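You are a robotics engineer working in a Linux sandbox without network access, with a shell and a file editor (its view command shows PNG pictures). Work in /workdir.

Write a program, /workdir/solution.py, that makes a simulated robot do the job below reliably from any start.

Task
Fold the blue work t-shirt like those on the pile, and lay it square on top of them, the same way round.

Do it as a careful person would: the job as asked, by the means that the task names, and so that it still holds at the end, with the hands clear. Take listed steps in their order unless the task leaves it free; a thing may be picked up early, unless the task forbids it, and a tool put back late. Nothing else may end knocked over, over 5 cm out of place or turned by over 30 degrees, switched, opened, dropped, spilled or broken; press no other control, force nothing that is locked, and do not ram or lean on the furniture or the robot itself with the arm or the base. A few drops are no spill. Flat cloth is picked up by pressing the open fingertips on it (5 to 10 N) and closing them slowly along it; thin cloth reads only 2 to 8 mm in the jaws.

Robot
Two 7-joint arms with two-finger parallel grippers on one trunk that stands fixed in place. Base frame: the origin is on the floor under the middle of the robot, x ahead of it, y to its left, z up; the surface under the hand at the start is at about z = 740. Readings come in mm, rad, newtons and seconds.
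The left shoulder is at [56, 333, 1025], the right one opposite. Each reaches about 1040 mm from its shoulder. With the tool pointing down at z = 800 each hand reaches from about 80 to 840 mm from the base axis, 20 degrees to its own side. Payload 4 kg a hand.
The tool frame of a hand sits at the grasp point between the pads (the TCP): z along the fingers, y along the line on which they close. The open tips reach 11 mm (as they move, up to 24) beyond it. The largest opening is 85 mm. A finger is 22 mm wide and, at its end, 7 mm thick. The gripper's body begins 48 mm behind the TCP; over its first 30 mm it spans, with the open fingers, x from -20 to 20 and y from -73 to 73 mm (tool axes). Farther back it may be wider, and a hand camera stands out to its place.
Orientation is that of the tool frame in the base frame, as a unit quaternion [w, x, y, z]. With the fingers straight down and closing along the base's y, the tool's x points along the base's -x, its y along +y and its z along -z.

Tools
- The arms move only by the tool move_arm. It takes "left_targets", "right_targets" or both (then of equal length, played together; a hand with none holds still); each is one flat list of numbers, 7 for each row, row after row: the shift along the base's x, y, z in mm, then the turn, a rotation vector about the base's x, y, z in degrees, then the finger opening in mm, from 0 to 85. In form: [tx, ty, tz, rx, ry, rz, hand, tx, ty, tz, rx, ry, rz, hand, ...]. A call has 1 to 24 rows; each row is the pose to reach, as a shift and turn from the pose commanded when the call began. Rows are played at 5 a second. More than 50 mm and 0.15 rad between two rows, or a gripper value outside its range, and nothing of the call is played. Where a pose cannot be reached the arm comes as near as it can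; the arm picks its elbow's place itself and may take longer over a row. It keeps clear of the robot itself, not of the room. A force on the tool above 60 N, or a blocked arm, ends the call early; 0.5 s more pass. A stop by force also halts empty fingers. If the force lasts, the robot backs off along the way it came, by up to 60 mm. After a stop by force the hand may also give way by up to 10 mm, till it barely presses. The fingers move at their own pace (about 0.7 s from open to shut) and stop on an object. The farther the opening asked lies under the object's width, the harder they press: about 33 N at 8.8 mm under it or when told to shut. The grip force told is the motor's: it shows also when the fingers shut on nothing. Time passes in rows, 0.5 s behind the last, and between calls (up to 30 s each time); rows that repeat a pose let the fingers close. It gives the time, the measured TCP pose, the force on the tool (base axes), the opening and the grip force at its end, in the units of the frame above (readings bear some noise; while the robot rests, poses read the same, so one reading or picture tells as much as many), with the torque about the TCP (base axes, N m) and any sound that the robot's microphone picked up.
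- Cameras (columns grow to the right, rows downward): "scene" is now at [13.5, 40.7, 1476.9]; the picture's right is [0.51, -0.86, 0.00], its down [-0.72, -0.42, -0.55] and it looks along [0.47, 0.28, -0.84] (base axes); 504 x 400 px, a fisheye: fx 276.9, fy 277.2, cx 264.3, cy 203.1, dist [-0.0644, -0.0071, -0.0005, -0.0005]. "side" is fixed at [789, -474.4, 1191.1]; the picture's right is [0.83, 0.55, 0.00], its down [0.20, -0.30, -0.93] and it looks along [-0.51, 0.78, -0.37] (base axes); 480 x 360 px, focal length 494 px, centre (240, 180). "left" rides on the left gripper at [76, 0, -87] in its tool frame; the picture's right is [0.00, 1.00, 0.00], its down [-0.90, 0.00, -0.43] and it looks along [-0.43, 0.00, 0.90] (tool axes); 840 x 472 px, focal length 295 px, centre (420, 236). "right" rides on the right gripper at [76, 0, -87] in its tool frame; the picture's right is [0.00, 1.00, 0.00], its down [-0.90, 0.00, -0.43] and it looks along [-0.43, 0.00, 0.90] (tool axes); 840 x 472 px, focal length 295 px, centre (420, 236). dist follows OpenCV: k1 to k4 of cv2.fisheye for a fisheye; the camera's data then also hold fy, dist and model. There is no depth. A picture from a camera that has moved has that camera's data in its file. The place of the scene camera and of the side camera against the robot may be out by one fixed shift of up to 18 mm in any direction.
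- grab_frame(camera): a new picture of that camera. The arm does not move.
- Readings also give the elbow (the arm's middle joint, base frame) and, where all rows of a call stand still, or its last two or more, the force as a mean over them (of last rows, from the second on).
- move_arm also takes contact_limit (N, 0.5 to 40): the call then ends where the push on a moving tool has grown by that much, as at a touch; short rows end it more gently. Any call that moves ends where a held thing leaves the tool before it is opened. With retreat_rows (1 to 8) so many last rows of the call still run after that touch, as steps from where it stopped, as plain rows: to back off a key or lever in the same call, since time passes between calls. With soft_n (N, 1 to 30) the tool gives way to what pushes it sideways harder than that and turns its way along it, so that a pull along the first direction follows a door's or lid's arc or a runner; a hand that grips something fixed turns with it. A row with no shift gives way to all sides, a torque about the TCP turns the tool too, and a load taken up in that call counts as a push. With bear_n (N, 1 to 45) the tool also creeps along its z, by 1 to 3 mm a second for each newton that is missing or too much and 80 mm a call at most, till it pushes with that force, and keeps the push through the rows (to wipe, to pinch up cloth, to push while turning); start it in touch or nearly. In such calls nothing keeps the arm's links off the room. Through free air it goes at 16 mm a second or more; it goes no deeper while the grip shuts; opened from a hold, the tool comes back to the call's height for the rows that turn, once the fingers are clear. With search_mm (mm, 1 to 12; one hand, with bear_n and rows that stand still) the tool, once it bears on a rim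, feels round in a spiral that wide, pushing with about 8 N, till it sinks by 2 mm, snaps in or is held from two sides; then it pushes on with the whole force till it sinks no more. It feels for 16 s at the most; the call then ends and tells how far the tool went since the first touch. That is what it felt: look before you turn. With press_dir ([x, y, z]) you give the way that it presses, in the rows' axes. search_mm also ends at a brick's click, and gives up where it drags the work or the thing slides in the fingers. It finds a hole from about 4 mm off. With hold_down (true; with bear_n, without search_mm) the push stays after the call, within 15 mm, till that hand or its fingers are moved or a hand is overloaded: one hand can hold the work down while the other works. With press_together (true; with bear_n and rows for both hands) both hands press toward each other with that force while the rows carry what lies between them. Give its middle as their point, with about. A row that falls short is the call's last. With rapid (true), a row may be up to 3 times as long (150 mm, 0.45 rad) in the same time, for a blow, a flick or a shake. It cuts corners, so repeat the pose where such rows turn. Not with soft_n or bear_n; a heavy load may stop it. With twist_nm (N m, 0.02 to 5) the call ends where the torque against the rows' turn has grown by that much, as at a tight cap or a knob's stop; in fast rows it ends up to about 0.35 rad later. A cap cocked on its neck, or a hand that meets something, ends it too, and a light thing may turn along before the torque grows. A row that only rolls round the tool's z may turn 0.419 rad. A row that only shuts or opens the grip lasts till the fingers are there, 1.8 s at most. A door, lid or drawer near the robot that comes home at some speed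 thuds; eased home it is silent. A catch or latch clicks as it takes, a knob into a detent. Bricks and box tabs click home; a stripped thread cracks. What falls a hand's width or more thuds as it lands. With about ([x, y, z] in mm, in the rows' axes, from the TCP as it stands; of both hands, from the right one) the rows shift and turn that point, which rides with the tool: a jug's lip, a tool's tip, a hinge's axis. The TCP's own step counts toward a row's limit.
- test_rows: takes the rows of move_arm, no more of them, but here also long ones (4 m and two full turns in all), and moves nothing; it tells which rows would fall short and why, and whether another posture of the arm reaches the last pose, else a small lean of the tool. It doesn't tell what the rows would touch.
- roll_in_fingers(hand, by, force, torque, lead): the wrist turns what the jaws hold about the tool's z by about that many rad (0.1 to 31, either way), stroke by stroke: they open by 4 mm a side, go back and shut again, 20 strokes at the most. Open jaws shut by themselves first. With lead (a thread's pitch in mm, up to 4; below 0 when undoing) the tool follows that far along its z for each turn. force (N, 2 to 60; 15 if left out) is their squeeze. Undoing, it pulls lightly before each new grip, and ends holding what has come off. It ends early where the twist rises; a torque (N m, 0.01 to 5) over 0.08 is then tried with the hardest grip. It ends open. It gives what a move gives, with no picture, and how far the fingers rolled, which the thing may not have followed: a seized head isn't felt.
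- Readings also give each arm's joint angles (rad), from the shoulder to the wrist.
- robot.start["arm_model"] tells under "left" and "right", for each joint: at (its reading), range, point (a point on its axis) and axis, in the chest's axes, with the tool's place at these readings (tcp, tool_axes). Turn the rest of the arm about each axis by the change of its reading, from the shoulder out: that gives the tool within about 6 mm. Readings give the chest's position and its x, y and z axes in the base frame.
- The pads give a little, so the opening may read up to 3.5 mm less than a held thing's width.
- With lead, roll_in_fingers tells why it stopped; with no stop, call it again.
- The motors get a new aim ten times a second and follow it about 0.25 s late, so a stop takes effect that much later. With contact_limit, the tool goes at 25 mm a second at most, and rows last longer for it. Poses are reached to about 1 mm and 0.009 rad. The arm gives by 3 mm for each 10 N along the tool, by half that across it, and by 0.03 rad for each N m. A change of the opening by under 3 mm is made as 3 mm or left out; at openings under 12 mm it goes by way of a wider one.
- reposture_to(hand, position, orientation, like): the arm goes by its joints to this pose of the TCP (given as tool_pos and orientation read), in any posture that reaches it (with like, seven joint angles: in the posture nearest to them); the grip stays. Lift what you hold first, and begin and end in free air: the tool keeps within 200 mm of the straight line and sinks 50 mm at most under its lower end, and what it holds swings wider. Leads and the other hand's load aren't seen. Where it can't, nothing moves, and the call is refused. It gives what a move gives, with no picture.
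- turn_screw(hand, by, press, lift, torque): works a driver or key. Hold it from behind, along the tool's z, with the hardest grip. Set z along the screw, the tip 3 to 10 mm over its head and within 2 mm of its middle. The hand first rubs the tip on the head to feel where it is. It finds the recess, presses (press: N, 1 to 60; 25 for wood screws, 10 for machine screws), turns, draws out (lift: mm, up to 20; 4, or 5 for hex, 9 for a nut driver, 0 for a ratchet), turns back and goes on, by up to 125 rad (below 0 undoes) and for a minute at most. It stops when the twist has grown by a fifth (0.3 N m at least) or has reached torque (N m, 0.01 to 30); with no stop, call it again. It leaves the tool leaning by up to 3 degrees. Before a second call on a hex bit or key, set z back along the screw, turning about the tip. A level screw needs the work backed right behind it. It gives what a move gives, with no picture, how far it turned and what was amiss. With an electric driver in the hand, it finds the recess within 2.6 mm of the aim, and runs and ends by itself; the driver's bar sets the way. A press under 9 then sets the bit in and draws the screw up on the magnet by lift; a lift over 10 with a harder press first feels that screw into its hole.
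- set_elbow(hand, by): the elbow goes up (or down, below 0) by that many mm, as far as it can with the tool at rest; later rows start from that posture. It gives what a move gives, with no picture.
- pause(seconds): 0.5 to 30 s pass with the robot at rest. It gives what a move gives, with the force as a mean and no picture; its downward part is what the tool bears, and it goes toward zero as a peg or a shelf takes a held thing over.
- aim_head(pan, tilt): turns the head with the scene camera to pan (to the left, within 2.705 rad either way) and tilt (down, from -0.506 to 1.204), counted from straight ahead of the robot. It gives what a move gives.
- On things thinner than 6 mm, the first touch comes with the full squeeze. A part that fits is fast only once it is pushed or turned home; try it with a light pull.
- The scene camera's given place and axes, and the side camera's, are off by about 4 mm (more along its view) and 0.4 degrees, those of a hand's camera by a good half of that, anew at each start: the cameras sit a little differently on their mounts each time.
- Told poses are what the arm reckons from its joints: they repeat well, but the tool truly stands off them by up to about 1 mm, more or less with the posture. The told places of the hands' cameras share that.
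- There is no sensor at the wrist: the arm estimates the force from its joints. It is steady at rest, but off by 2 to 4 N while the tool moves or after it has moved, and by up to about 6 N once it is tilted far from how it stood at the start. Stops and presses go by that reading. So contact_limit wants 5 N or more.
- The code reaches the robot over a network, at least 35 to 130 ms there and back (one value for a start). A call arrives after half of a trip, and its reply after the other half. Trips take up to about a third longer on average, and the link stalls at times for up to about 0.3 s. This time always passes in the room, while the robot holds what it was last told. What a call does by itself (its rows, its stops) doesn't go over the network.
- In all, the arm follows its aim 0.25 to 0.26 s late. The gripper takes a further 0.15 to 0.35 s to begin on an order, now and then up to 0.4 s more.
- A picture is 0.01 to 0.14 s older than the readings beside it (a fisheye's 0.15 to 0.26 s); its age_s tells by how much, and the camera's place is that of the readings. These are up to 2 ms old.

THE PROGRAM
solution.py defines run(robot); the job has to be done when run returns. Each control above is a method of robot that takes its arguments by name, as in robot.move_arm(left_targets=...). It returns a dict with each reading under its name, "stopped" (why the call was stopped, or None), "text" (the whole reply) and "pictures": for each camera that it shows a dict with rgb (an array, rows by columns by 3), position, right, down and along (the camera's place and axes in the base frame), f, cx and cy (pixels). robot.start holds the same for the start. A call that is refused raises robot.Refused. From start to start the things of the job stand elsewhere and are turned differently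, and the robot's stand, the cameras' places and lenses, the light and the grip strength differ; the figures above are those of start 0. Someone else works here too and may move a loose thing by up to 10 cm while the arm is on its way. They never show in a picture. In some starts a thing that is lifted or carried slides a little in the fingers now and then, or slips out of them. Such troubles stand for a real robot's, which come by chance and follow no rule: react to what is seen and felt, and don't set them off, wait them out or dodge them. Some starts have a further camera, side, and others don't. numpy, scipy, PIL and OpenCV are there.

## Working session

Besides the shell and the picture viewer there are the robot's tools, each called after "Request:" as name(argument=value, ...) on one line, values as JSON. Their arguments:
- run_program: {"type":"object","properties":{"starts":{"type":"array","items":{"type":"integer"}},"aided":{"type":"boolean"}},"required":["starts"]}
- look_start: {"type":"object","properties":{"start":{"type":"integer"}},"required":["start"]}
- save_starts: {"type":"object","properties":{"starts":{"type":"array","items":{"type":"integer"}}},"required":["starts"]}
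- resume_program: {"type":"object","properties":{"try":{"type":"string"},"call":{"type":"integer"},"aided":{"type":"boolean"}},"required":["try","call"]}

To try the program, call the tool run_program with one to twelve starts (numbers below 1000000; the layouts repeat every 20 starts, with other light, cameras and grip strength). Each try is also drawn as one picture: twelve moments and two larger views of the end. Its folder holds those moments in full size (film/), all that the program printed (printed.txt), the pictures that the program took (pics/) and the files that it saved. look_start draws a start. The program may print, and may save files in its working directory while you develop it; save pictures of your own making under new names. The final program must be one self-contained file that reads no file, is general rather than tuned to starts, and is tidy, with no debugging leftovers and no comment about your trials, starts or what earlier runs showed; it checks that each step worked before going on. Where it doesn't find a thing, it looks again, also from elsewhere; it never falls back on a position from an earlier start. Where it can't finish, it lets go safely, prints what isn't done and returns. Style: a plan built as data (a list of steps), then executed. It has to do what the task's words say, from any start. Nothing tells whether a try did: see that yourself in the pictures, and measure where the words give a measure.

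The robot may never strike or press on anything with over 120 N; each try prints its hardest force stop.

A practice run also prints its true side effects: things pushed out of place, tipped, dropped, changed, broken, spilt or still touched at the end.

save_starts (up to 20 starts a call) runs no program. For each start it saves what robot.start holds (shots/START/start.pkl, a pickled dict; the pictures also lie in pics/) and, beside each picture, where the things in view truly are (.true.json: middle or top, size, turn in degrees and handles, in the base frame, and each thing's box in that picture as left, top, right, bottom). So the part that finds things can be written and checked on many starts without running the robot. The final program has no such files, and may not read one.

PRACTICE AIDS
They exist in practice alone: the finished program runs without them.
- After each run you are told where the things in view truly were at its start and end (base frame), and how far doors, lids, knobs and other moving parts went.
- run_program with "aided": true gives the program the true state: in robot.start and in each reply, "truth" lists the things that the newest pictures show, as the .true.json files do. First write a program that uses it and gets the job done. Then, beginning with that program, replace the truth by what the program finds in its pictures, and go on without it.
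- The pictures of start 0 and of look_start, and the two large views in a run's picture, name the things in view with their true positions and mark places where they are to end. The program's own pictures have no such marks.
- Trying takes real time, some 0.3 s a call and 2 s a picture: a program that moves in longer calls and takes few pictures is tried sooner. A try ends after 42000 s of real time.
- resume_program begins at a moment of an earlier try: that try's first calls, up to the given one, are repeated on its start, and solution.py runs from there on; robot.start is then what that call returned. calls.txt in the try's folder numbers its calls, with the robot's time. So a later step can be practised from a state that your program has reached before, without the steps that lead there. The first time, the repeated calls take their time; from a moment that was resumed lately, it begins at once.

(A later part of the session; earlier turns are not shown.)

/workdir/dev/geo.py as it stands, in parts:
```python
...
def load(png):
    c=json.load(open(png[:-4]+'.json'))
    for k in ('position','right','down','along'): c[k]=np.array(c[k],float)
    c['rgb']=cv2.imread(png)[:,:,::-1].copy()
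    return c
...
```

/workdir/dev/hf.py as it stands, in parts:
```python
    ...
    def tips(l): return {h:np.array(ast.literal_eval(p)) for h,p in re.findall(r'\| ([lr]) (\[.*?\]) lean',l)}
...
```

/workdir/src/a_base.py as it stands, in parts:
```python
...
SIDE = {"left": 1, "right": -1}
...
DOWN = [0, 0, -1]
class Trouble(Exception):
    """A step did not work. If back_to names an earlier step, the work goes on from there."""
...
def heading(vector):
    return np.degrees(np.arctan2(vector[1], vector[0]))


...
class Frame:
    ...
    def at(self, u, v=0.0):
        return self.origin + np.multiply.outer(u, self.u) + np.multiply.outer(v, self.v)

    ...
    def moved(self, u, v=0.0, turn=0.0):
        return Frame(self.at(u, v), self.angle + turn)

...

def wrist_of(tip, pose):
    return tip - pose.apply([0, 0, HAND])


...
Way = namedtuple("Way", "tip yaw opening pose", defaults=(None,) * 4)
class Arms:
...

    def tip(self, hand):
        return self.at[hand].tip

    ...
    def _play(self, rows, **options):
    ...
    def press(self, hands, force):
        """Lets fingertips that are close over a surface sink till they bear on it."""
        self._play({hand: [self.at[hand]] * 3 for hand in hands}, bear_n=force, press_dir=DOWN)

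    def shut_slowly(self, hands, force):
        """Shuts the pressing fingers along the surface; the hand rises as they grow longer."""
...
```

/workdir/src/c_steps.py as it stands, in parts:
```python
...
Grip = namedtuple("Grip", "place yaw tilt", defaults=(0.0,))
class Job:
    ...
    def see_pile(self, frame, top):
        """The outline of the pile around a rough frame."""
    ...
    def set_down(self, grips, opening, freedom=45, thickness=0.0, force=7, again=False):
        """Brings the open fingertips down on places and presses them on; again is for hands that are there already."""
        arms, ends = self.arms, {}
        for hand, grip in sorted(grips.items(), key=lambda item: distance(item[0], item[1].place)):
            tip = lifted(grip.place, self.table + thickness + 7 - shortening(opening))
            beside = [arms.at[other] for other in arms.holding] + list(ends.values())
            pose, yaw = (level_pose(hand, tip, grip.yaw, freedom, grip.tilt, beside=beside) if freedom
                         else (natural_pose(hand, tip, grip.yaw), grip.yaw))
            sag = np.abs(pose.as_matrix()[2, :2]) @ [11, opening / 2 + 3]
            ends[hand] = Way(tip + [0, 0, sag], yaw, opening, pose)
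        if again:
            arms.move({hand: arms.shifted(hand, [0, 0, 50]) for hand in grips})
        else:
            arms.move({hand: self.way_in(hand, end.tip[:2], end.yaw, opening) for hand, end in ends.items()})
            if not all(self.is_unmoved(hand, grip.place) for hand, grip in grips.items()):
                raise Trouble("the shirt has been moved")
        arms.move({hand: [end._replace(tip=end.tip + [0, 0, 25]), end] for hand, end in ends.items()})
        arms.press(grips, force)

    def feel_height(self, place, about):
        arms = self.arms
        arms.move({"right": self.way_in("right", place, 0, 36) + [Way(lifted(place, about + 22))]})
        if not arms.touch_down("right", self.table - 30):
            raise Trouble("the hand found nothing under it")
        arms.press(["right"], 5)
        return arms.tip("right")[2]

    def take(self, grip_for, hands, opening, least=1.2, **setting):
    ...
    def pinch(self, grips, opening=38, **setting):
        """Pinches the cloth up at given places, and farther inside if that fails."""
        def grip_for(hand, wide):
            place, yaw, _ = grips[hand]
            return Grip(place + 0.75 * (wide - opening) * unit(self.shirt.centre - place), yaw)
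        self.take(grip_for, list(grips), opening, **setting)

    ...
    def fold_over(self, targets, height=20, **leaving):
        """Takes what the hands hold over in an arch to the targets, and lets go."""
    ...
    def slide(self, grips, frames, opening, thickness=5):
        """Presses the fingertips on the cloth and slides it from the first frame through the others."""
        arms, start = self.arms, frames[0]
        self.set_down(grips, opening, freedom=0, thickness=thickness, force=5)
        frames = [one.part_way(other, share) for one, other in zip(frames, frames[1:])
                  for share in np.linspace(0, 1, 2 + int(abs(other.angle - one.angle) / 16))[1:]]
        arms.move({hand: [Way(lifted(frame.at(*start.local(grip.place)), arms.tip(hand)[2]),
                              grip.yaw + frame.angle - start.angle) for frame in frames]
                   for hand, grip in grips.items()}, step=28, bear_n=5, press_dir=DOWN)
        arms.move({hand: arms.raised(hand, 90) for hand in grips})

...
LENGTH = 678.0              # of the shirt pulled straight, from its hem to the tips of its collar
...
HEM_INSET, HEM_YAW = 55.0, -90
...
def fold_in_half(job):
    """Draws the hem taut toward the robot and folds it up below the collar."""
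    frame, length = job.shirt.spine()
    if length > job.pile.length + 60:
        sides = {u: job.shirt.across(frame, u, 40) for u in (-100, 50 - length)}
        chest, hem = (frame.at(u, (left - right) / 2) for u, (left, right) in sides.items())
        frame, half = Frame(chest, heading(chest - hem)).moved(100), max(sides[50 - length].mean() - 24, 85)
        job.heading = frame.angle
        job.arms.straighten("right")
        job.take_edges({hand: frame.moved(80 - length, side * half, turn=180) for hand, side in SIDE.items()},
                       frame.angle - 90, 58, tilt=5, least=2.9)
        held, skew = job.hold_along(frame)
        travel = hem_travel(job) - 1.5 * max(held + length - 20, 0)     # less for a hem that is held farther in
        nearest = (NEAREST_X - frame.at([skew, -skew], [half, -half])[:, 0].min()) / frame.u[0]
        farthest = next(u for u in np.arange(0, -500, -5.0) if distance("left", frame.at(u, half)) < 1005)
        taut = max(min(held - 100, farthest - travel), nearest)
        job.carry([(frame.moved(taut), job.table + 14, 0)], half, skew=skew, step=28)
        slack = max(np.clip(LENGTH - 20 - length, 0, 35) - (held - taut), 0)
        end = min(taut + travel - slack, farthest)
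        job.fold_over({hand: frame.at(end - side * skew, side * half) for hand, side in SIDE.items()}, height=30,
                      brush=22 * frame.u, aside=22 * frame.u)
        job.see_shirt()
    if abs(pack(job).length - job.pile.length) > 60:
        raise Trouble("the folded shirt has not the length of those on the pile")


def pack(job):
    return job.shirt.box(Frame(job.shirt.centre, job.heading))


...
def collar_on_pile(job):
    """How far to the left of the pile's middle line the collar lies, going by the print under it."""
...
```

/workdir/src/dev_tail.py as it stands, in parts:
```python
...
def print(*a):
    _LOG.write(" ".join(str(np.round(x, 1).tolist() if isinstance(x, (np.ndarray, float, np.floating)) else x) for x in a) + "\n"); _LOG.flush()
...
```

```bash
cd /workdir; diff old/c_steps_052.py src/c_steps.py; diff old/a_base_052.py src/a_base.py; ls runs/054_start231; head -30 runs/054_start231/log.txt | cut -c1-260; cat src/dev_tail.py
```

```text
126c126
<     def pinch(self, grips, opening=38):
---
>     def pinch(self, grips, opening=38, **setting):
131c131
<         self.take(grip_for, list(grips), opening)
---
>         self.take(grip_for, list(grips), opening, **setting)
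134c134,137
<         """Takes all layers at the edge ahead of each hand's frame, with one finger just beyond that edge."""
---
>         """Takes all layers at the edge ahead of each hand's frame, with one finger just beyond that edge.
> 
>         That finger is tilted down to the table, and less so at a wider try, in case the cloth lies too flat for the other.
>         """
140c143
<             return Grip(spot.at(beyond - wide / 2), yaw, tilt * opening / wide * np.sign(wrapped(yaw - spot.angle)))
---
>             return Grip(spot.at(beyond - wide / 2), yaw, tilt * (opening / wide) ** 3 * np.sign(wrapped(yaw - spot.angle)))
242a246,247
> SETTLING = 14.0             # how much longer the folded shirt gets on its way to the pile
> HEM_INSET, HEM_YAW = 55.0, -90
523a529,542
> def shorten(job):
>     """Takes the hem farther toward the collar if the folded shirt has come out too long."""
>     frame, length, width = pack(job)
>     excess = length + SETTLING - job.pile.length
>     if excess > 18:
>         hem, half = frame.moved(LENGTH - 1.5 * length - HEM_INSET), max(width / 2 - 42, 85)
>         job.pinch({hand: Grip(hem.at(0, side * half), frame.angle + HEM_YAW) for hand, side in SIDE.items()}, thickness=12)
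>         job.fold_over({hand: hem.at(2 * excess, side * half) for hand, side in SIDE.items()}, height=30,
>                       brush=15 * frame.u, aside=15 * frame.u)
>         job.see_shirt()
>     if abs(pack(job).length - job.pile.length) > 45:
>         raise Trouble("the folded shirt has not the length of those on the pile")
> 
> 
578a598,611
> def collar_on_pile(job):
>     """How far to the left of the pile's middle line the collar lies, going by the print under it."""
>     prints = blobs(grown(job.view.logo & (job.pile_outline.depth > 10), 10), 4000)
>     if not prints:
>         raise Trouble("the shirt's print does not show on top")
>     u, v = job.pile.frame.local(GRID[job.view.logo & prints[0]]).T
>     return (v.min() + v.max()) / 2 - 7 - 130 * np.polyfit(v, u, 1)[0]
> 
> 
> def centre_collar(job):
>     """Draws the collar over the middle of the pile if the upper half of the shirt has come down askew."""
>     job.stack = job.see_pile(job.pile.frame, job.pile_top)
> 
> 
582d614
<     job.stack = job.see_pile(frame, job.pile_top)
590,591c622,623
<     if (job.view.logo & (np.linalg.norm(GRID - frame.origin, axis=-1) < 130)).sum() * CELL ** 2 < 1000:
<         job.faults.append("the shirt's print does not show on top")
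---
>     if abs(collar_on_pile(job)) > 25:
>         job.faults.append("the collar does not lie in the middle")
611a644
>     ("bring it to length", shorten),
614a648
>     ("bring the collar to the middle", centre_collar),
calls.txt
film
film.png
log.txt
pics
printed.txt
solution.py
variant 231 {'SHORT': 55, 'ROT': 5}
step: find the pile, the shirt and the free table
1 [survey.unwind] real 4 t 6.6  | l [389, 606, 1100] lean 0 F [0.2, -1.6, 0.3] w 85.2 g 0.0
2 [survey.unwind] real 13 t 17.5  | r [355, 70, 1200] lean 6 F [1.7, -0.1, -1.1] w 85.2 g 0.1
3 [survey.take_pictures] real 14 t 18.7  | l [390, 606, 1099] lean 0 F [-0.3, -0.9, 2.0] w 85.2 g 0.2 | r [355, 71, 1200] lean 6 F [-0.4, -0.6, -0.2] w 85.2 g 0.0
5 [survey.take_pictures] real 16 t 20.3  | r [475, 70, 1237] lean 28 F [-1.1, 2.0, -0.4] w 85.2 g 0.1
     truth {'centre': [570, 46, 777], 'top_z': 848, 'own_corners': [[464, 48, 742], [578, 79, 742], [531, 187, 741], [503, 13, 741]], 'neck': [709, 98, 742]} 0.1 pic 6
7 [survey.feel_height] real 20 t 24.7  | r [456, -351, 842] lean 0 F [-1.1, -1.2, 0.6] w 36.4 g 0.1
8 [feel_height.touch_down] real 23 t 28.2 TOUCH | r [456, -350, 779] lean 0 F [-0.2, 1.9, -0.7] w 36.4 g 0.1
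9 [survey.feel_height] real 25 t 29.5  | r [457, -350, 778] lean 0 F [-0.9, -1.2, 5.2] w 36.4 g 0.3
10 [see_pile.take_pictures] real 28 t 32.3  | l [390, 606, 1100] lean 0 F [-1.1, 0.8, 0.4] w 85.2 g 0.1 | r [354, -350, 1198] lean 6 F [-1.2, 1.3, -0.4] w 85.2 g 0.0
12 [see_pile.take_pictures] real 31 t 33.7  | r [475, -351, 1235] lean 28 F [0.5, -0.2, 0.8] w 85.2 g 0.0
     truth {'centre': [570, 46, 777], 'top_z': 848, 'own_corners': [[464, 48, 742], [578, 79, 742], [531, 187, 741], [503, 13, 741]], 'neck': [709, 98, 742]} 0.1 pic 13
14 [see_shirt.take_pictures] real 35 t 38.1  | l [390, 606, 1100] lean 0 F [-0.1, 0.0, 0.6] w 85.2 g 0.2 | r [355, 67, 1199] lean 6 F [-0.4, 0.2, -1.4] w 85.2 g 0.1
16 [see_shirt.take_pictures] real 38 t 40.5  | r [476, 68, 1235] lean 28 F [0.6, 1.5, 0.1] w 85.2 g 0.1
     truth {'centre': [570, 46, 777], 'top_z': 848, 'own_corners': [[464, 48, 742], [578, 79, 742], [531, 187, 741], [503, 13, 741]], 'neck': [709, 98, 742]} 0.1 pic 17
18 [survey.feel_height] real 43 t 44.9  | r [450, 315, 770] lean 10 F [0.1, 0.9, -0.1] w 35.6 g 0.1
19 [feel_height.touch_down] real 45 t 47.1 TOUCH | r [449, 316, 745] lean 10 F [1.2, -0.5, 2.8] w 35.6 g 0.3
20 [survey.feel_height] real 46 t 48.3  | r [449, 316, 745] lean 10 F [1.0, -0.8, 4.7] w 36.0 g 0.9
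21 [see_shirt.take_pictures] real 49 t 51.8  | l [390, 606, 1100] lean 0 F [0.3, -0.6, 1.2] w 85.2 g 0.1 | r [355, 69, 1198] lean 6 F [-1.9, 0.0, 0.6] w 85.2 g 0.0
23 [see_shirt.take_pictures] real 52 t 53.4  | r [476, 70, 1235] lean 28 F [-0.6, 2.1, 0.4] w 85.2 g 0.1
     truth {'centre': [570, 46, 777], 'top_z': 848, 'own_corners': [[464, 48, 742], [578, 79, 742], [531, 187, 741], [503, 13, 741]], 'neck': [709, 98, 742]} 0.1 pic 24
step: open the shirt by its sleeves
25 [pinch.set_down] real 56 t 58.1  | l [539, 173, 866] lean 0 F [-0.6, -0.1, 0.8] w 40.8 g 0.0 | r [447, -4, 865] lean 0 F [0.8, 0.6, -0.4] w 40.4 g 0.0
28 [pinch.set_down] real 128 t 60.7  | l [540, 172, 753] lean 0 F [-0.9, 0.1, 0.5] w 40.4 g 0.0 | r [446, -4, 751] lean 0 F [0.4, -0.1, 1.4] w 40.4 g 0.1
29 [pinch.set_down] real 193 t 61.9  | l [540, 172, 745] lean 0 F [-0.4, -1.0, 1.1] w 40.8 g 0.3 | r [447, -4, 746] lean 0 F [-1.2, -1.2, 2.3] w 40.4 g 0.0
30 [open_by_sleeves.pinch] real 717 t 71.6  | l [541, 171, 744] lean 0 F [-1.2, -2.1, 7.0] w 5.2 g 6.7 | r [447, -2, 744] lean 0 F [-0.1, 0.7, 8.1] w 3.6 g 36.0
31 [open_by_sleeves.pinch] real 791 t 72.8  | l [540, 172, 749] lean 1 F [-0.4, -1.1, -1.0] w 4.8 g 5.6
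32 [attempt.open_by_sleeves] real 1013 t 78.3  | l [314, 432, 1332] lean 27 F [-1.0, -1.5, -0.9] w 5.2 g 5.9 | r [314, -141, 1290] lean 19 F [1.5, 0.9, 0.6] w 3.6 g 36.0
33 [attempt.open_by_sleeves] real 1031 t 79.2  | l [314, 432, 1332] lean 27 F [-1.0, -1.5, -0.9] w 5.2 g 5.7 | r [314, -140, 1290] lean 19 F [1.5, 0.9, 0.6] w 3.6 g 35.9

# ======================= development only =======================
import time as _time, traceback as _tb
_LOG = open("log.txt", "w")
def print(*a):
    _LOG.write(" ".join(str(np.round(x, 1).tolist() if isinstance(x, (np.ndarray, float, np.floating)) else x) for x in a) + "\n"); _LOG.flush()
class _Spy:
    def __init__(s, robot):
        s._r, s.start, s.Refused, s._n, s._t = robot, robot.start, robot.Refused, 0, _time.time()
    def __getattr__(s, name):
        def call(**kw):
            import sys
            f, names = sys._getframe(1), []
            while f and len(names) < 2:
                if f.f_code.co_name not in ("_play", "move", "<genexpr>", "call", "picture", "set_fingers", "<dictcomp>", "press", "shut_slowly", "_call", "take"): names.append(f.f_code.co_name)
                f = f.f_back
            if names[-1] == "lay_on_pile" and not getattr(_Spy, "aimed", 0):
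                _Spy.aimed = 1; s._r.aim_head(pan=-0.65, tilt=0.6); s._n += 1
            r = getattr(s._r, name)(**kw); s._n += 1
            if name == "aim_head": return r
            if name == "grab_frame":
                for t in r.get("truth", []) or []:
                    if ("work" in t["name"] or ("folded" in t["name"] and getattr(_Spy, "aimed", 0))) and r["pictures"][kw["camera"]]["along"][0] > 0 and r["pictures"][kw["camera"]]["position"][2] > 1300:
                        print("     truth", {k: np.round(v).astype(int).tolist() for k, v in t.items() if k in ("centre", "size", "own_corners", "neck", "top_z", "yaw")}, t.get("lies_open"), "pic", s._n)
                return r
            out = f"{s._n} [{names[1] if len(names) > 1 else ''}.{names[0]}] real {_time.time() - s._t:.0f} t {r['t']:.1f} " + ("TOUCH" if "changed by" in (r["stopped"] or "") else (r["stopped"] or "")[:80])
            for h in HANDS:
                if h + "_targets" in kw or kw.get("hand") == h:
                    w, x, y, z = r[h + "_orientation"]; R = Rotation.from_quat([x, y, z, w])
                    out += f" | {h[0]} {np.round(np.array(r[h + '_tool_pos']) + R.apply([0, 0, TIP])).astype(int).tolist()} lean {np.degrees(np.arccos(min(1, -R.apply([0, 0, 1])[2]))):.0f} F {r[h + '_wrist_force']} w {r[h + '_grip_width']} g {r[h + '_finger_force']}"
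                    j = r[h + "_joint angles"]
                    if max(abs(j[0]), abs(j[2]), abs(j[4]), abs(j[6]) - 0.8) > 2 or j[1] < -0.5: out += f" J {np.round(j, 1).tolist()}"
            extra = [l for l in r["text"].split("\n") if "short" in l or "sound" in l or "microphone" in l or "could not" in l]
            print(out, *(extra or ()))
            if names[0] == "carry" and kw["left_targets"][-7:] == kw["left_targets"][-14:-7]: s._r.grab_frame(camera="scene"); s._n += 1
            return r
        return call
_run = run
def run(robot):
    p = list(robot.start["left_tool_pos"]) + list(robot.start["right_tool_pos"])
    k = min(_POSES, key=lambda k: sum(abs(a - b) for a, b in zip(_POSES[k], p)), default=None)
    globals().update(VARIANTS.get(k, {}))
    print("variant", k, VARIANTS.get(k))
    try:
        _run(_Spy(robot))
    except Exception:
        print(_tb.format_exc())
```

```bash
cd /workdir; python3 - <<'E'
import glob,re,numpy as np,collections
D=collections.defaultdict(list)
for f in sorted(glob.glob('runs/054_*/log.txt')):
    L=[l for l in open(f) if re.match(r'\d+ \[',l)]
    for a,b in zip(L,L[1:]):
        m=re.match(r'\d+ \[(\S*)\.set_down\]',a)
        if m and 'set_down' not in b:
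            nm=re.match(r'\d+ \[(\S*)\]',b).group(1)
            F=[eval(x)[2] for x in re.findall(r'F (\[.*?\])',a)]
            D[nm]+=F
    for l in L:
        if 'survey.feel_height' in l: last=l
    print(f[5:17],last[:110].strip())
for k,v in D.items(): print(k,len(v),np.percentile(v,[0,10,25,50,75,90,100]).round(1))
E
```

```text
054_start203 20 [survey.feel_height] real 46 t 48.1  | r [559, 220, 744] lean 8 F [0.0, -0.6, 4.2] w 36.4 g 1.0
054_start205 20 [survey.feel_height] real 44 t 43.0  | r [326, -172, 741] lean 0 F [1.2, 0.4, 6.2] w 35.7 g 0.1
054_start208 20 [survey.feel_height] real 44 t 50.0  | r [424, 344, 746] lean 12 F [-4.7, -1.9, 5.3] w 36.5 g 1.1
054_start212 20 [survey.feel_height] real 44 t 45.1  | r [575, -188, 741] lean 0 F [0.3, -0.4, 5.3] w 36.4 g 0.3
054_start217 20 [survey.feel_height] real 41 t 45.6  | r [425, 340, 746] lean 12 F [-1.5, -0.1, 5.0] w 36.0 g 0.4
054_start220 20 [survey.feel_height] real 42 t 43.1  | r [432, 311, 745] lean 8 F [-2.0, -2.8, 5.7] w 36.5 g 1.1
054_start224 20 [survey.feel_height] real 44 t 46.7  | r [356, 235, 741] lean 0 F [-2.4, -2.2, 4.6] w 36.9 g 0.9
054_start226 20 [survey.feel_height] real 44 t 42.9  | r [407, -156, 741] lean 0 F [0.8, 2.0, 5.4] w 36.4 g 0.4
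054_start229 20 [survey.feel_height] real 43 t 46.5  | r [482, -182, 741] lean 0 F [-1.0, -0.5, 5.8] w 36.4 g 0.2
054_start231 20 [survey.feel_height] real 46 t 48.3  | r [449, 316, 745] lean 10 F [1.0, -0.8, 4.7] w 36.0 g 0.9
054_start235 20 [survey.feel_height] real 37 t 41.1  | r [490, -240, 740] lean 0 F [-1.8, -1.5, 5.6] w 36.7 g 0.4
054_start239 20 [survey.feel_height] real 38 t 41.8  | r [353, -123, 741] lean 0 F [-2.2, 0.3, 6.9] w 36.5 g 0.5
open_by_sleeves.pinch 24 [0.9 1.1 2.2 4.8 6.  6.9 8.5]
lay_out.take_edges 40 [-0.5  0.4  1.1  1.5  2.3  5.7  8.7]
fold_in.pinch 44 [1.2 4.  5.5 6.2 6.7 7.5 8.9]
slide_up.slide 10 [1.2 1.9 2.6 4.2 4.3 4.8 5.1]
fold_in_half.take_edges 26 [-0.8  0.5  0.8  1.9  2.8  5.7  7.5]
turn_round.slide 44 [1.8 3.1 3.8 4.4 5.1 5.6 6.4]
lay_on_pile.take_edges 20 [0.2 0.7 1.6 2.3 4.  5.5 6.2]
x_centre_collar.slide 11 [1.9 4.1 4.4 4.8 5.4 6.2 6.3]
tuck_in.pinch 2 [5.9 6.  6.1 6.3 6.5 6.6 6.7]
shorten.pinch 8 [0.3 2.  2.8 2.9 3.2 3.9 4.6]
run.let_go 6 [-0.7 -0.4 -0.   0.8  1.6  1.6  1.7]
draw_hem_up.slide 4 [0.6 1.  1.5 4.6 7.5 7.8 7.9]
attempt.x_centre_collar 4 [4.  4.3 4.8 5.2 5.5 6.1 6.5]
```

```bash
cd /workdir; python3 - <<'E'
import re
def sub(path, old, new):
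    s=open(path).read()
    assert s.count(old)==1,(path,old,s.count(old))
    open(path,'w').write(s.replace(old,new))
A,C='src/a_base.py','src/c_steps.py'
sub(A,'''        self._play({hand: [self.at[hand]] * 3 for hand in hands}, bear_n=force, press_dir=DOWN)

    def shut_slowly''','''        for _ in range(4):
            self._play({hand: [self.at[hand]] * 3 for hand in hands}, bear_n=force, press_dir=DOWN)
            if all(self.load(hand) > 0.65 * force for hand in hands):
                return

    def shut_slowly''')
sub(A,'''    def tip(self, hand):
''','''    def load(self, hand):
        return self.reading[hand + "_wrist_force"][2]

    def tip(self, hand):
''')
sub(A,'''def wrist_of(tip, pose):''','''def sag(pose, opening):
    """How far the lowest corner of leaning fingers lies under the middle between their tips."""
    return np.abs(pose.as_matrix()[2, :2]) @ [11, opening / 2 + 3]


def wrist_of(tip, pose):''')
sub(C,'''            sag = np.abs(pose.as_matrix()[2, :2]) @ [11, opening / 2 + 3]
            ends[hand] = Way(tip + [0, 0, sag], yaw, opening, pose)
''','''            ends[hand] = Way(tip + [0, 0, sag(pose, opening)], yaw, opening, pose)
''')
sub(C,'''        return arms.tip("right")[2]
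''','''        return arms.tip("right")[2] - sag(arms.at["right"].pose, 36)
''')
sub(C,'''        """Takes all layers at the edge ahead of each hand's frame, with one finger just beyond that edge.

        That finger is tilted down to the table, and less so at a wider try, in case the cloth lies too flat for the other.
        """
''','''        """Takes all layers at the edge ahead of each hand's frame, with one finger tilted down just beyond that edge."""
''')
sub(C,'tilt * (opening / wide) ** 3 *','tilt * opening / wide *')
sub(C,'HEM_INSET, HEM_YAW = 55.0, -90\n','')
sub(C,'''        hem, half = frame.moved(LENGTH - 1.5 * length - HEM_INSET), max(width / 2 - 42, 85)
        job.pinch({hand: Grip(hem.at(0, side * half), frame.angle + HEM_YAW) for hand, side in SIDE.items()}, thickness=12)
        job.fold_over({hand: hem.at(2 * excess, side * half) for hand, side in SIDE.items()}, height=30,
''','''        hem, half = frame.moved(LENGTH - 1.5 * length), max(width / 2 - 42, 85)
        job.pinch({hand: Grip(hem.at(-45, side * half), frame.angle) for hand, side in SIDE.items()}, thickness=12)
        job.fold_over({hand: hem.at(2 * excess - 45, side * half) for hand, side in SIDE.items()}, height=30,
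''')
sub(C,'''    """Draws the collar over the middle of the pile if the upper half of the shirt has come down askew."""
    job.stack = job.see_pile(job.pile.frame, job.pile_top)
''','''    """Slides the collar toward the middle of the pile if the upper half of the shirt has come down askew."""
    frame, length, _ = job.pile
    fold = frame.moved(-length / 2)
    job.stack = job.see_pile(frame, job.pile_top)
    for _ in range(2):
        offset = collar_on_pile(job)
        if abs(offset) < 22:
            return
        askew = fold.moved(0, turn=heading((length - 20, offset)))
        job.slide({"right": Grip(askew.at(length / 2 + 100), askew.angle)}, [askew, fold], 85,
                  thickness=job.pile_top - job.table - 14)
        job.stack = job.see_pile(frame, job.pile_top)
''')
E
grep -n "sag" src/*.py | head; cat src/variants.py; grep -h "feel_height\] real" runs/054_*/log.txt | awk '$1==9' | cut -c1-110; cat dev/neck.py
```

```text
src/a_base.py:135:def sag(pose, opening):
src/c_steps.py:89:            ends[hand] = Way(tip + [0, 0, sag(pose, opening)], yaw, opening, pose)
src/c_steps.py:105:        return arms.tip("right")[2] - sag(arms.at["right"].pose, 36)
SHORT, ASIDE, ROT, METHOD, LAYS = 0, 0, 0, ("slide", 125), (30, 60)
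VARIANTS = {220: dict(LAYS=(16, 60)), 229: {}, 239: dict(METHOD=("pinch", 75)), 205: dict(METHOD=("slide", 70)),
            231: dict(SHORT=55, ROT=5), 226: dict(SHORT=55, ROT=-5, METHOD=("pinch", 75)),
            212: dict(SHORT=60, HEM_YAW=0, ROT=5, METHOD=("slide", 70)), 208: dict(SHORT=50, HEM_YAW=0, HEM_INSET=45, ROT=-6),
            235: dict(SHORT=60, HEM_INSET=45, METHOD=("slide", 100)), 224: dict(SHORT=50, HEM_YAW=-45, HEM_INSET=50, ROT=5, METHOD=("slide", 100)),
            203: dict(ASIDE=35), 217: dict(ASIDE=-35, METHOD=("pinch", 75))}
9 [survey.feel_height] real 25 t 29.5  | r [457, -455, 778] lean 0 F [2.0, 2.5, 4.0] w 36.0 g 0.0
9 [survey.feel_height] real 24 t 27.3  | r [353, -451, 779] lean 0 F [2.7, 1.5, 3.3] w 36.0 g 0.4
9 [survey.feel_height] real 26 t 32.5  | r [459, -355, 778] lean 0 F [-4.9, 1.3, 3.9] w 36.0 g 0.7
9 [survey.feel_height] real 23 t 27.3  | r [463, -458, 778] lean 0 F [-0.2, -0.9, 4.0] w 35.6 g 0.3
9 [survey.feel_height] real 23 t 28.4  | r [458, -355, 779] lean 0 F [-1.6, -0.3, 3.7] w 36.0 g 0.2
9 [survey.feel_height] real 23 t 27.4  | r [450, -347, 778] lean 0 F [-1.0, 0.6, 3.0] w 36.5 g 0.2
9 [survey.feel_height] real 24 t 28.8  | r [362, -459, 778] lean 0 F [-2.9, 2.6, 4.5] w 36.0 g 0.4
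9 [survey.feel_height] real 22 t 24.9  | r [408, -810, 778] lean 0 F [2.1, 1.9, 4.0] w 36.4 g 0.2
9 [survey.feel_height] real 24 t 28.4  | r [358, -447, 778] lean 0 F [-0.5, -0.4, 3.8] w 36.8 g 0.2
9 [survey.feel_height] real 25 t 29.5  | r [457, -350, 778] lean 0 F [-0.9, -1.2, 5.2] w 36.4 g 0.3
9 [survey.feel_height] real 21 t 25.0  | r [506, -908, 780] lean 8 F [-0.1, -2.1, 3.8] w 36.3 g 0.1
9 [survey.feel_height] real 20 t 23.9  | r [359, -805, 779] lean 0 F [-3.0, 0.1, 3.4] w 36.0 g 0.8
# the collar's place on the pile, from the print, against the truth
exec(open('/workdir/dev/place.py').read().split("for a in sys.argv")[0])
from multiprocessing import Pool
TRUE={'052_225':(540,-445),'052_224':(544,-450),'052_231':(647,-342),'052_234':(546,-445),'052_220':(653,-337),'052_222':(599,-495),'052_229':(544,-413)}
def one(a):
  try:
    r,k=a.split('_'); k=int(k); dx,dy=OFF[k%20]; L=looks(r,k); T=Frame((481+dx,-352+dy),1)
    n=[int(x[0]) for x in L]; lefts=[int(f.split('/')[-1][:3]) for f in glob.glob(f'/workdir/runs/{r}_start{k}/pics/*_left.json')]
    j=next(i for i in range(len(L)) if n[i]>max(lefts))
    i=min((j-1,j-2),key=lambda i:abs(L[i][1][0]['position'][1]-L[j][1][0]['position'][1]))
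    v0,s0=pile_of(L[i][1],769,T); v1,s1=pile_of(L[j][1],789,T)
    F=s0.box(Frame(GRID[v0.logo&s0.mask].mean(0),0)).frame
    m=v1.logo&(s1.depth>10); m&=blobs(grown(m,10),0)[0]
    u,w=F.local(GRID[m]).T; sl=np.polyfit(w,u,1)[0]
    t=TRUE.get(a)
    lg=f'/workdir/runs/{r}_start{k}/log.txt'
    if os.path.exists(lg):
        x=open(lg).read().split('step: check how it lies')[1]; t=eval(re.search(r"'neck': (\[.*?\])",x).group(1))[:2]
    return f"{a} pile {F.angle:+.1f} print u {u.mean():+.0f} v {w.mean():+.0f} span {np.ptp(w):.0f} n {len(u)} tilt {-np.degrees(sl):+.1f} mid130 {(w.min()+w.max())/2-130*sl:+.0f} est120 {w.mean()-120*sl:+.0f}"+(f" true {F.local(np.array(t))[0]:.0f} {F.local(np.array(t))[1]:+.0f}" if t else "")
  except Exception as e: return a+' '+repr(e)
with Pool(8) as p:
    for o in p.imap(one,sys.argv[1:]): print(o,flush=True)
```

```bash
cd /workdir; python3 - <<'E'
def sub(path, old, new):
    s=open(path).read()
    assert s.count(old)==1,(path,old,s.count(old))
    open(path,'w').write(s.replace(old,new))
C='src/c_steps.py'
sub(C,'freedom=0, thickness=thickness, force=5)','freedom=0, thickness=thickness, force=6)')
sub(C,'step=28, bear_n=5, press_dir=DOWN)','step=28, bear_n=6, press_dir=DOWN)')
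sub(C,'''            if abs(pack(job).length - job.pile.length) > 60:
                raise Trouble("the shirt has not turned as it should")''','''            if np.abs(np.subtract(pack(job)[1:], job.pile[1:])).max() > 60:
                raise Trouble("the shirt has not turned as it should")''')
E
cat src/a_base.py src/b_vision.py src/c_steps.py > solution.py; python3 -m pyflakes solution.py 2>/dev/null; timeout 500 python3 dev/dry.py 5 18 19 15 0 2>/dev/null | grep -v "^step" | cut -c1-200 | tail -40; grep -n -i "truth\|open(\|aided" solution.py
```

```text
    pile bring_pile_near  [ 481. -214.]
    close lay_on_pile  129
    pile put_pile_back  [ 481. -343.]
done
   t 399
done
layout 19
    landing   [930.  17.] -3 630
    stand fold_sleeves left
    reach fold_in_half right 261 303 [ 233. -514.  773.]
    lean shorten left 60
    reach shorten left 700 730 [ 829. -324.  776.]
    lean turn_round left 29
    pile bring_pile_near  [ 481. -164.]
    close lay_on_pile  129
    pile put_pile_back  [ 481. -343.]
done
   t 404
done
layout 15
    lean open_by_sleeves left 33
    landing   [819. 154.] 0 519
    lean draw_in_seams left 28
    stand fold_in_half left
    lean turn_round left 30
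    pile bring_pile_near  [481. -65.]
    lean lay_on_pile left 54
    reach lay_on_pile left 699 722 [ 723. -451. 1153.]
    pile put_pile_back  [ 481. -296.]
done
   t 387
done
layout 0
    landing   [820. 125.] 0 520
    close fold_in_half  128
    close lay_on_pile  124
    close centre_collar  128
done
   t 333
done
```

```bash
cd /workdir; for k in 226 235 224 208; do echo == $k; sed -n '/step: bring it to length/,/step: turn it/p' runs/054_start$k/log.txt | grep -v take_pictures | cut -c1-230; done; grep -h "fold_over\|## pack" runs/054_start239/log.txt | tail -3 | cut -c1-220; cat dev/dry.py | head -80
```

```text
== 226
step: bring it to length
119 [pinch.set_down] real 3551 t 257.3  | l [679, -224, 929] lean 29 F [-2.2, 1.5, 0.5] w 36.7 g 0.1 | r [676, -396, 935] lean 1 F [-0.1, 1.6, 1.4] w 37.4 g 0.0
120 [pinch.set_down] real 3552 t 258.7  | l [768, -224, 855] lean 38 F [-2.4, 0.9, -1.2] w 36.7 g 0.0 | r [760, -396, 859] lean 4 F [-0.1, 4.4, -0.5] w 37.4 g 0.0
123 [pinch.set_down] real 3593 t 261.0  | l [768, -224, 762] lean 36 F [0.7, 2.7, 2.3] w 36.7 g 0.0 | r [760, -397, 758] lean 1 F [-0.3, 0.0, 2.2] w 37.4 g 0.1
124 [pinch.set_down] real 3627 t 262.1  | l [769, -224, 760] lean 36 F [-0.1, 1.7, 2.9] w 36.7 g 0.2 | r [761, -396, 754] lean 1 F [-0.5, 0.0, 2.9] w 37.4 g 0.1
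125 [shorten.pinch] real 4058 t 275.5  | l [768, -226, 754] lean 37 F [-1.1, 1.3, 7.0] w 1.4 g 20.7 | r [760, -396, 749] lean 1 F [-2.9, 0.5, 7.4] w 8.3 g 2.9
126 [shorten.pinch] real 4109 t 277.2  | r [761, -396, 754] lean 1 F [-0.6, -0.6, 1.5] w 3.2 g 20.3
127 [shorten.fold_over] real 4154 t 278.8  | l [805, -226, 764] lean 43 F [0.7, 2.2, -0.4] w 1.4 g 21.0 | r [800, -397, 767] lean 8 F [-0.3, 1.3, 0.0] w 3.2 g 19.4
128 [fold_over.release] real 4190 t 280.1  | l [806, -225, 765] lean 44 F [-0.4, 1.6, -0.6] w 33.5 g 0.1 | r [800, -397, 768] lean 8 F [0.3, 0.5, 0.8] w 33.8 g 0.0
129 [fold_over.release] real 4226 t 282.3  | l [819, -226, 881] lean 48 F [-1.4, 3.0, 0.4] w 33.5 g 0.0 | r [815, -398, 888] lean 15 F [1.8, 1.2, -0.7] w 33.8 g 0.1
     truth {'centre': [695, -314, 753], 'top_z': 799, 'own_corners': [[778, -330, 799], [810, -230, 759], [759, -235, 749], [783, -354, 760]], 'neck': [882, -296, 742]} 0.3 pic 134
## pack after 364.0 252.0
step: turn it round on the table
== 235
step: bring it to length
125 [pinch.set_down] real 3646 t 275.6  | l [730, -249, 960] lean 40 F [-0.2, -0.1, 2.1] w 37.1 g 0.1 | r [735, -460, 970] lean 8 F [0.7, -1.9, 0.9] w 39.4 g 0.0
126 [pinch.set_down] real 3648 t 277.8  | l [807, -290, 855] lean 55 F [-2.1, -1.4, -0.6] w 37.1 g 0.1 | r [825, -460, 859] lean 16 F [0.6, -0.6, 0.5] w 39.4 g 0.0
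129 [pinch.set_down] real 3673 t 279.9  | l [807, -290, 763] lean 53 F [-1.7, 1.6, -0.5] w 37.1 g 0.0 | r [824, -460, 761] lean 20 F [2.3, -2.3, -0.1] w 39.4 g 0.0
130 [pinch.set_down] real 3720 t 281.6  | l [808, -290, 760] lean 54 F [-0.8, 2.4, 4.6] w 37.1 g 0.1 | r [824, -460, 753] lean 20 F [2.0, -0.5, 2.8] w 37.4 g 0.3
131 [shorten.pinch] real 4030 t 291.4  | l [807, -293, 756] lean 54 F [-2.5, -1.6, 6.7] w 1.6 g 18.6 | r [824, -461, 751] lean 20 F [0.8, -2.5, 6.7] w 6.2 g 3.5
132 [shorten.pinch] real 4099 t 293.9  | r [823, -460, 754] lean 20 F [1.0, -0.9, 1.0] w 2.3 g 19.9
133 [shorten.fold_over] real 4166 t 296.3  | l [872, -283, 765] lean 75 F [-2.5, -1.4, 4.6] w 1.6 g 18.6 | r [889, -452, 764] lean 25 F [0.3, -0.9, 1.2] w 2.3 g 19.8
134 [fold_over.release] real 4218 t 298.1  | l [872, -284, 767] lean 75 F [-0.9, -1.1, 1.0] w 33.1 g 0.0 | r [889, -451, 764] lean 25 F [0.7, -0.5, 1.6] w 33.5 g 0.0
135 [fold_over.release] real 4255 t 299.6  | l [888, -282, 891] lean 82 F [0.1, -1.1, -1.5] w 33.5 g 0.1 | r [904, -451, 884] lean 31 F [0.6, 0.2, -0.1] w 33.5 g 0.0
     truth {'centre': [770, -378, 754], 'top_z': 789, 'own_corners': [[901, -416, 753], [825, -347, 785], [797, -294, 754], [846, -406, 751]], 'neck': [949, -366, 742]} 0.3 pic 140
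## pack after 352.0 252.0
step: turn it round on the table
== 224
step: bring it to length
120 [pinch.set_down] real 3789 t 251.0  | l [775, 35, 857] lean 16 F [0.3, 0.5, -1.5] w 37.5 g 0.1 | r [774, -144, 859] lean 10 F [-2.8, 0.1, -0.7] w 38.1 g 0.0
123 [pinch.set_down] real 3825 t 253.5  | l [776, 36, 759] lean 13 F [1.4, 1.6, 1.1] w 37.5 g 0.1 | r [774, -144, 760] lean 12 F [-3.5, 0.6, 1.2] w 38.1 g 0.5
124 [pinch.set_down] real 3857 t 254.7  | l [776, 35, 754] lean 12 F [0.1, 1.3, 3.6] w 37.5 g 0.3 | r [773, -144, 755] lean 12 F [-3.2, 1.1, 3.1] w 38.1 g 0.2
125 [shorten.pinch] real 4141 t 262.9  | l [776, 33, 753] lean 13 F [-3.8, 0.1, 6.8] w 6.9 g 3.6 | r [775, -144, 754] lean 13 F [-1.3, -0.2, 7.0] w 3.3 g 25.8
126 [shorten.pinch] real 4201 t 264.6  | l [776, 35, 754] lean 13 F [-0.3, 0.6, 2.0] w 3.9 g 25.8
127 [shorten.fold_over] real 4256 t 266.4  | l [817, 35, 764] lean 20 F [0.2, 1.1, -0.3] w 3.9 g 25.2 | r [814, -144, 767] lean 14 F [-2.3, 1.9, -0.6] w 2.7 g 26.0
128 [fold_over.release] real 4290 t 267.8  | l [817, 35, 764] lean 20 F [0.6, 2.1, -1.4] w 33.6 g 0.0 | r [814, -144, 767] lean 14 F [-2.0, 2.0, -0.7] w 33.9 g 0.2
129 [fold_over.release] real 4321 t 269.2  | l [832, 35, 883] lean 27 F [0.8, 0.6, -2.2] w 33.9 g 0.0 | r [829, -144, 886] lean 20 F [-1.0, 1.1, -1.1] w 33.9 g 0.1
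     truth {'centre': [691, -52, 754], 'top_z': 787, 'own_corners': [[809, -90, 749], [842, 14, 752], [756, 18, 759], [732, -89, 750]], 'neck': [866, -53, 742]} 0.3 pic 133
## pack after 350.0 260.0
step: turn it round on the table
== 208
step: bring it to length
124 [pinch.set_down] real 3535 t 254.1  | l [756, 243, 865] lean 4 F [0.2, 0.8, -0.1] w 37.2 g 0.0 | r [762, 72, 862] lean 23 F [-1.2, -0.8, 1.1] w 37.7 g 0.1
127 [pinch.set_down] real 3569 t 256.3  | l [756, 243, 765] lean 0 F [2.0, 1.4, -0.4] w 37.2 g 0.0 | r [763, 71, 765] lean 21 F [-2.0, -0.6, 1.4] w 37.7 g 0.4
128 [pinch.set_down] real 3602 t 257.5  | l [757, 242, 755] lean 0 F [0.7, 2.3, 0.3] w 37.2 g 0.2 | r [763, 71, 761] lean 21 F [-1.7, -0.2, 2.8] w 37.7 g 0.0
129 [shorten.pinch] real 4025 t 270.2  | l [757, 241, 748] lean 0 F [-1.1, -0.6, 6.9] w 5.5 g 8.2 | r [764, 70, 756] lean 22 F [-1.0, -0.9, 7.2] w 1.9 g 33.9
130 [shorten.pinch] real 4086 t 272.1  | l [756, 242, 751] lean 0 F [1.2, -0.1, 0.7] w 5.3 g 7.4
131 [shorten.fold_over] real 4138 t 274.0  | l [818, 248, 769] lean 12 F [0.7, -0.4, 0.1] w 5.3 g 7.5 | r [824, 75, 770] lean 30 F [-2.4, -1.5, 0.2] w 1.9 g 33.6
132 [fold_over.release] real 4170 t 275.4  | l [819, 247, 770] lean 12 F [1.1, -0.9, 0.7] w 34.1 g 0.2 | r [824, 75, 769] lean 30 F [-1.6, -0.9, 0.5] w 34.1 g 0.0
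133 [fold_over.release] real 4194 t 277.6  | l [833, 248, 889] lean 18 F [0.8, 1.2, -0.6] w 34.1 g 0.0 | r [839, 75, 887] lean 36 F [-3.3, -1.9, -0.2] w 34.1 g 0.1
     truth {'centre': [686, 150, 754], 'top_z': 787, 'own_corners': [[820, 137, 757], [805, 213, 749], [717, 220, 754], [748, 87, 756]], 'neck': [865, 150, 742]} 0.3 pic 137
## pack after 350.0 254.0
step: turn it round on the table
208 [x_centre_collar.fold_over] real 5181 t 422.8  | r [456, -612, 798] lean 0 F [-1.8, -1.0, 1.9] w 4.3 g 41.0
209 [fold_over.release] real 5208 t 424.2  | r [456, -612, 798] lean 0 F [-1.5, -1.2, 1.7] w 34.5 g 0.1
210 [fold_over.release] real 5225 t 425.5  | r [455, -612, 919] lean 0 F [-0.6, -1.6, -0.3] w 34.5 g 0.1
import sys,pickle,runpy,numpy as np,json,glob,os,cv2
from scipy.spatial.transform import Rotation as Rot
OFF = {0:(0,0),1:(0,-400),2:(-50,-150),3:(0,-100),4:(-100,-100),5:(-100,-100),6:(-50,-450),7:(-50,-350),8:(0,0),9:(-100,-100),10:(0,-300),11:(0,0),12:(0,-100),13:(0,0),14:(-100,-100),15:(50,-550),16:(-100,-100),17:(0,0),18:(-100,-400),19:(-100,-450)}
def rect(x0,x1,y0,y1): return np.array([[x0,y0],[x0,y1],[x1,y1],[x1,y0]],float)
def sym(h): h=np.array(h,float); return np.vstack([h,h[::-1]*[1,-1]])
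def place(p,o,a): c,s=np.cos(np.radians(a)),np.sin(np.radians(a)); return p@np.array([[c,s],[-s,c]])+o
TOP=[(-24,0),(-20,50),(0,80),(-18,95)]
class Fake:
    class Refused(Exception): pass
    def __init__(s,k):
        s.start=pickle.load(open(f'/workdir/shots/{k}/start.pkl','rb')); s.st=dict(s.start); s.st['stopped']=None; s.off=np.array(OFF[k%20],float)
        s.pile=np.array([481,-352.])+s.off; s.ptop=779; s.said=set()
        s.shirt=np.array([[445,-45],[470,-10],[450,50],[520,110],[490,150],[530,195],[570,160],[700,130],[715,0],[530,-80]],float)+s.off
        s.o,s.a,s.len=None,0,650
    def R(s,h): q=s.st[h+'_orientation']; return Rot.from_quat(list(q[1:])+[q[0]])
    def tip(s,h): return np.array(s.st[h+'_tool_pos'])+s.R(h).apply([0,0,22])
    def step(s):
        f=sys._getframe(); names=[]
        while f: names.append(f.f_code.co_name); f=f.f_back
        return names[names.index('attempt' if 'attempt' in names else 'run')-1].removeprefix('x_'), names
    def say(s,*a):
        if a[:3] not in s.said: s.said.add(a[:3]); print('   ',*a)
    def move_arm(s,**kw):
        step,names=s.step(); s.st['stopped']=None; tr={}; before={h:s.tip(h) for h in('left','right')}
        for h in('left','right'):
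            q0=s.R(h); p0=np.array(s.st[h+'_tool_pos'])
            if h+'_targets' not in kw: tr[h]=(p0[None],Rot.concatenate([q0])); continue
            r=np.array(kw[h+'_targets']).reshape(-1,7);assert len(r)<=24 and np.isfinite(r).all()
            a=np.vstack([np.zeros(7),r])
            assert np.linalg.norm(np.diff(a[:,:3],axis=0),axis=1).max()<=50,'step'
            R=Rot.from_rotvec(a[:,3:6],degrees=True);assert (R[1:]*R[:-1].inv()).magnitude().max()<=0.15,'turn'
            tr[h]=(p0+a[:,:3],R*q0)
            n=np.linalg.norm(p0+a[:,:3]-(R*q0).apply([0,0,310.])-[60,330 if h=='left' else -330,1025],axis=1)
            if n.max()>722 or n.min()<262: s.say('reach',step,h,round(n.min()),round(n.max()),np.round(p0+r[-1,:3]))
            s.st[h+'_tool_pos']=list(p0+r[-1,:3]);rows=len(r)
            q=(R[-1]*q0).as_quat();s.st[h+'_orientation']=[q[3],*q[:3]]
            s.st[h+'_grip_width']=max(r[-1,6],3);s.st[h+'_finger_force']=30
            if 'press' in names:
                lean=np.degrees(np.arccos(min(1,-s.R(h).apply([0,0,1])[2])))
                if lean>24: s.say('lean',step,h,round(lean))
            if 'contact_limit' in kw:
                t=s.tip(h); z=s.ptop if (np.abs(t[:2]-s.pile)<[180,138]).all() else (729 if r[-1,6]>80 else 741)
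                if t[2]<z:
                    s.st[h+'_tool_pos'][2]+=z-t[2]; s.st['stopped']='changed by'
                    lean=np.degrees(np.arccos(min(1,-s.R(h).apply([0,0,1])[2])))
                    if lean>24: s.say('lean',step,h,round(lean))
        pts=np.array([[0,0,0],[0,0,-80],[0,0,-160],[0,0,-240],[0,0,-310],[76,0,-87.]])
        P={h:np.stack([tr[h][0]+tr[h][1].apply(p) for p in pts],1) for h in tr}
        d=np.linalg.norm(P['left'][:,:,None]-P['right'][:,None],axis=-1).min()
        if d<135: s.say('close',step,'',round(d))
        for h in P:
            q=P[h]-[*s.off,0]
            if ((q[...,0]>795-35+0.3*(q[...,2]-740))&(q[...,1]>312-50)&(q[...,2]<1040)).any(): s.say('stand',step,h)
        s.st['t']+=rows*0.2+0.6
        mid=(s.tip('left')+s.tip('right'))[:2]/2
        if step=='open_by_sleeves' and 'release' in names: s.shirt=place(sym([(0,0),(0,290),(-60,290),(-80,235),(-340,220),(-340,0)]),s.off+[700,122],3)
        if step=='lay_face_down' and 'carry' in names and s.tip('left')[2]>1400: s.a=np.degrees(np.arctan2(*(s.tip('left')-s.tip('right'))[1::-1]))-90; s.o=mid
        if step=='lay_face_down' and 'carry' in names and s.tip('left')[2]<800:
            s.len=min(np.linalg.norm(s.o-mid)+24,s.o[0]-300-s.off[0]); s.half=TOP+[(-80,230),(-150,285),(-280,260),(-285,235),(-999,225),(-999,0)]; s.say('landing','','',np.round(s.o-s.off),round(s.a),round(s.len))
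        if step=='fold_sleeves' and 'release' in names: s.half=TOP+[(-40,138),(-250,142),(-600,225),(-999,225),(-999,0)]
        if step=='slide_up' and 'slide' in names and s.o[0]<980+s.off[0]: s.o=place(np.array([[985+s.off[0]-s.o[0],0]]),s.o,s.a)[0]; s.len=670
        if step=='fold_lower_sides' and 'release' in names: s.half=TOP+[(-40,138),(-250,142),(-400,175),(-600,120),(-999,120),(-999,0)]
        if step=='draw_in_seams' and 'release' in names: s.half=TOP+[(-40,138),(-250,142),(-999,130),(-999,0)]
        if step=='fold_in_half' and 'release' in names and s.len>400: s.half=TOP+[(-40,138),(-999,140),(-999,0)]; s.len=370; s.o=place(np.array([[100.,0]]),mid,s.a)[0]
        if step.startswith('turn_') and 'slide' in names and 'bear_n' in kw and 'press' not in names: s.a=-90 if s.a>-45 else -180; s.o=place(np.array([[195.,0]]),mid,s.a)[0]
        if step=='lay_on_pile' and 'carry' in names and np.abs(mid-s.pile)[1]<50: s.o=None; s.shirt=None; s.ptop=799
        for h in tr:
            if h+'_targets' in kw and 'take_edges' in names and kw[h+'_targets'][-1]==0: s.st[h+'_grip_width']=8
        if 'push_pile' in names and 'contact_limit' not in kw and s.tip('right')[2]<745 and before['right'][2]<745:
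            y=s.tip('right')[1]; s.pile[1]=max(s.pile[1],y+149) if before['right'][1]<s.pile[1] else min(s.pile[1],y-149); s.say('pile',step,'',np.round(s.pile-s.off))
        if s.o is not None and hasattr(s,'half'): s.shirt=place(np.maximum(sym(s.half),[-s.len,-999]),s.o,s.a)
        return dict(s.st)
    def reposture_to(s,hand,position,orientation,like=None):
        s.st[hand+'_tool_pos']=position;s.st[hand+'_orientation']=orientation;s.st[hand+'_joint angles']=like;return dict(s.st)
    def aim_head(s,**kw): return dict(s.st)
    def grab_frame(s,camera):
        if camera in('scene','side'): return {'truth':[{'name':'work','own_corners':[[680+s.off[0],s.off[1]+40,742]]*4}],'pictures':{camera:dict(along=[0,0,0])}}
        R=s.R(camera); c=dict(position=np.array(s.st[camera+'_tool_pos'])+R.apply([76,0,-87]),right=R.apply([0,1,0]),down=R.apply([-.903,0,-.43]),along=R.apply([-.43,0,.903]),f=295,cx=420,cy=236)
        u,v=np.meshgrid((np.arange(840)-420)/295,(np.arange(472)-236)/295); d=c['along']+u[...,None]*c['right']+v[...,None]*c['down']
        im=np.full((472,840,3),130,np.uint8); o=s.off
```

```bash
cd /workdir; cp solution.py old/solution_056.py; for f in a_base b_vision c_steps; do cp src/$f.py old/${f}_056.py; done; python3 -c "import solution; print('ok')"
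```

```text
ok
```

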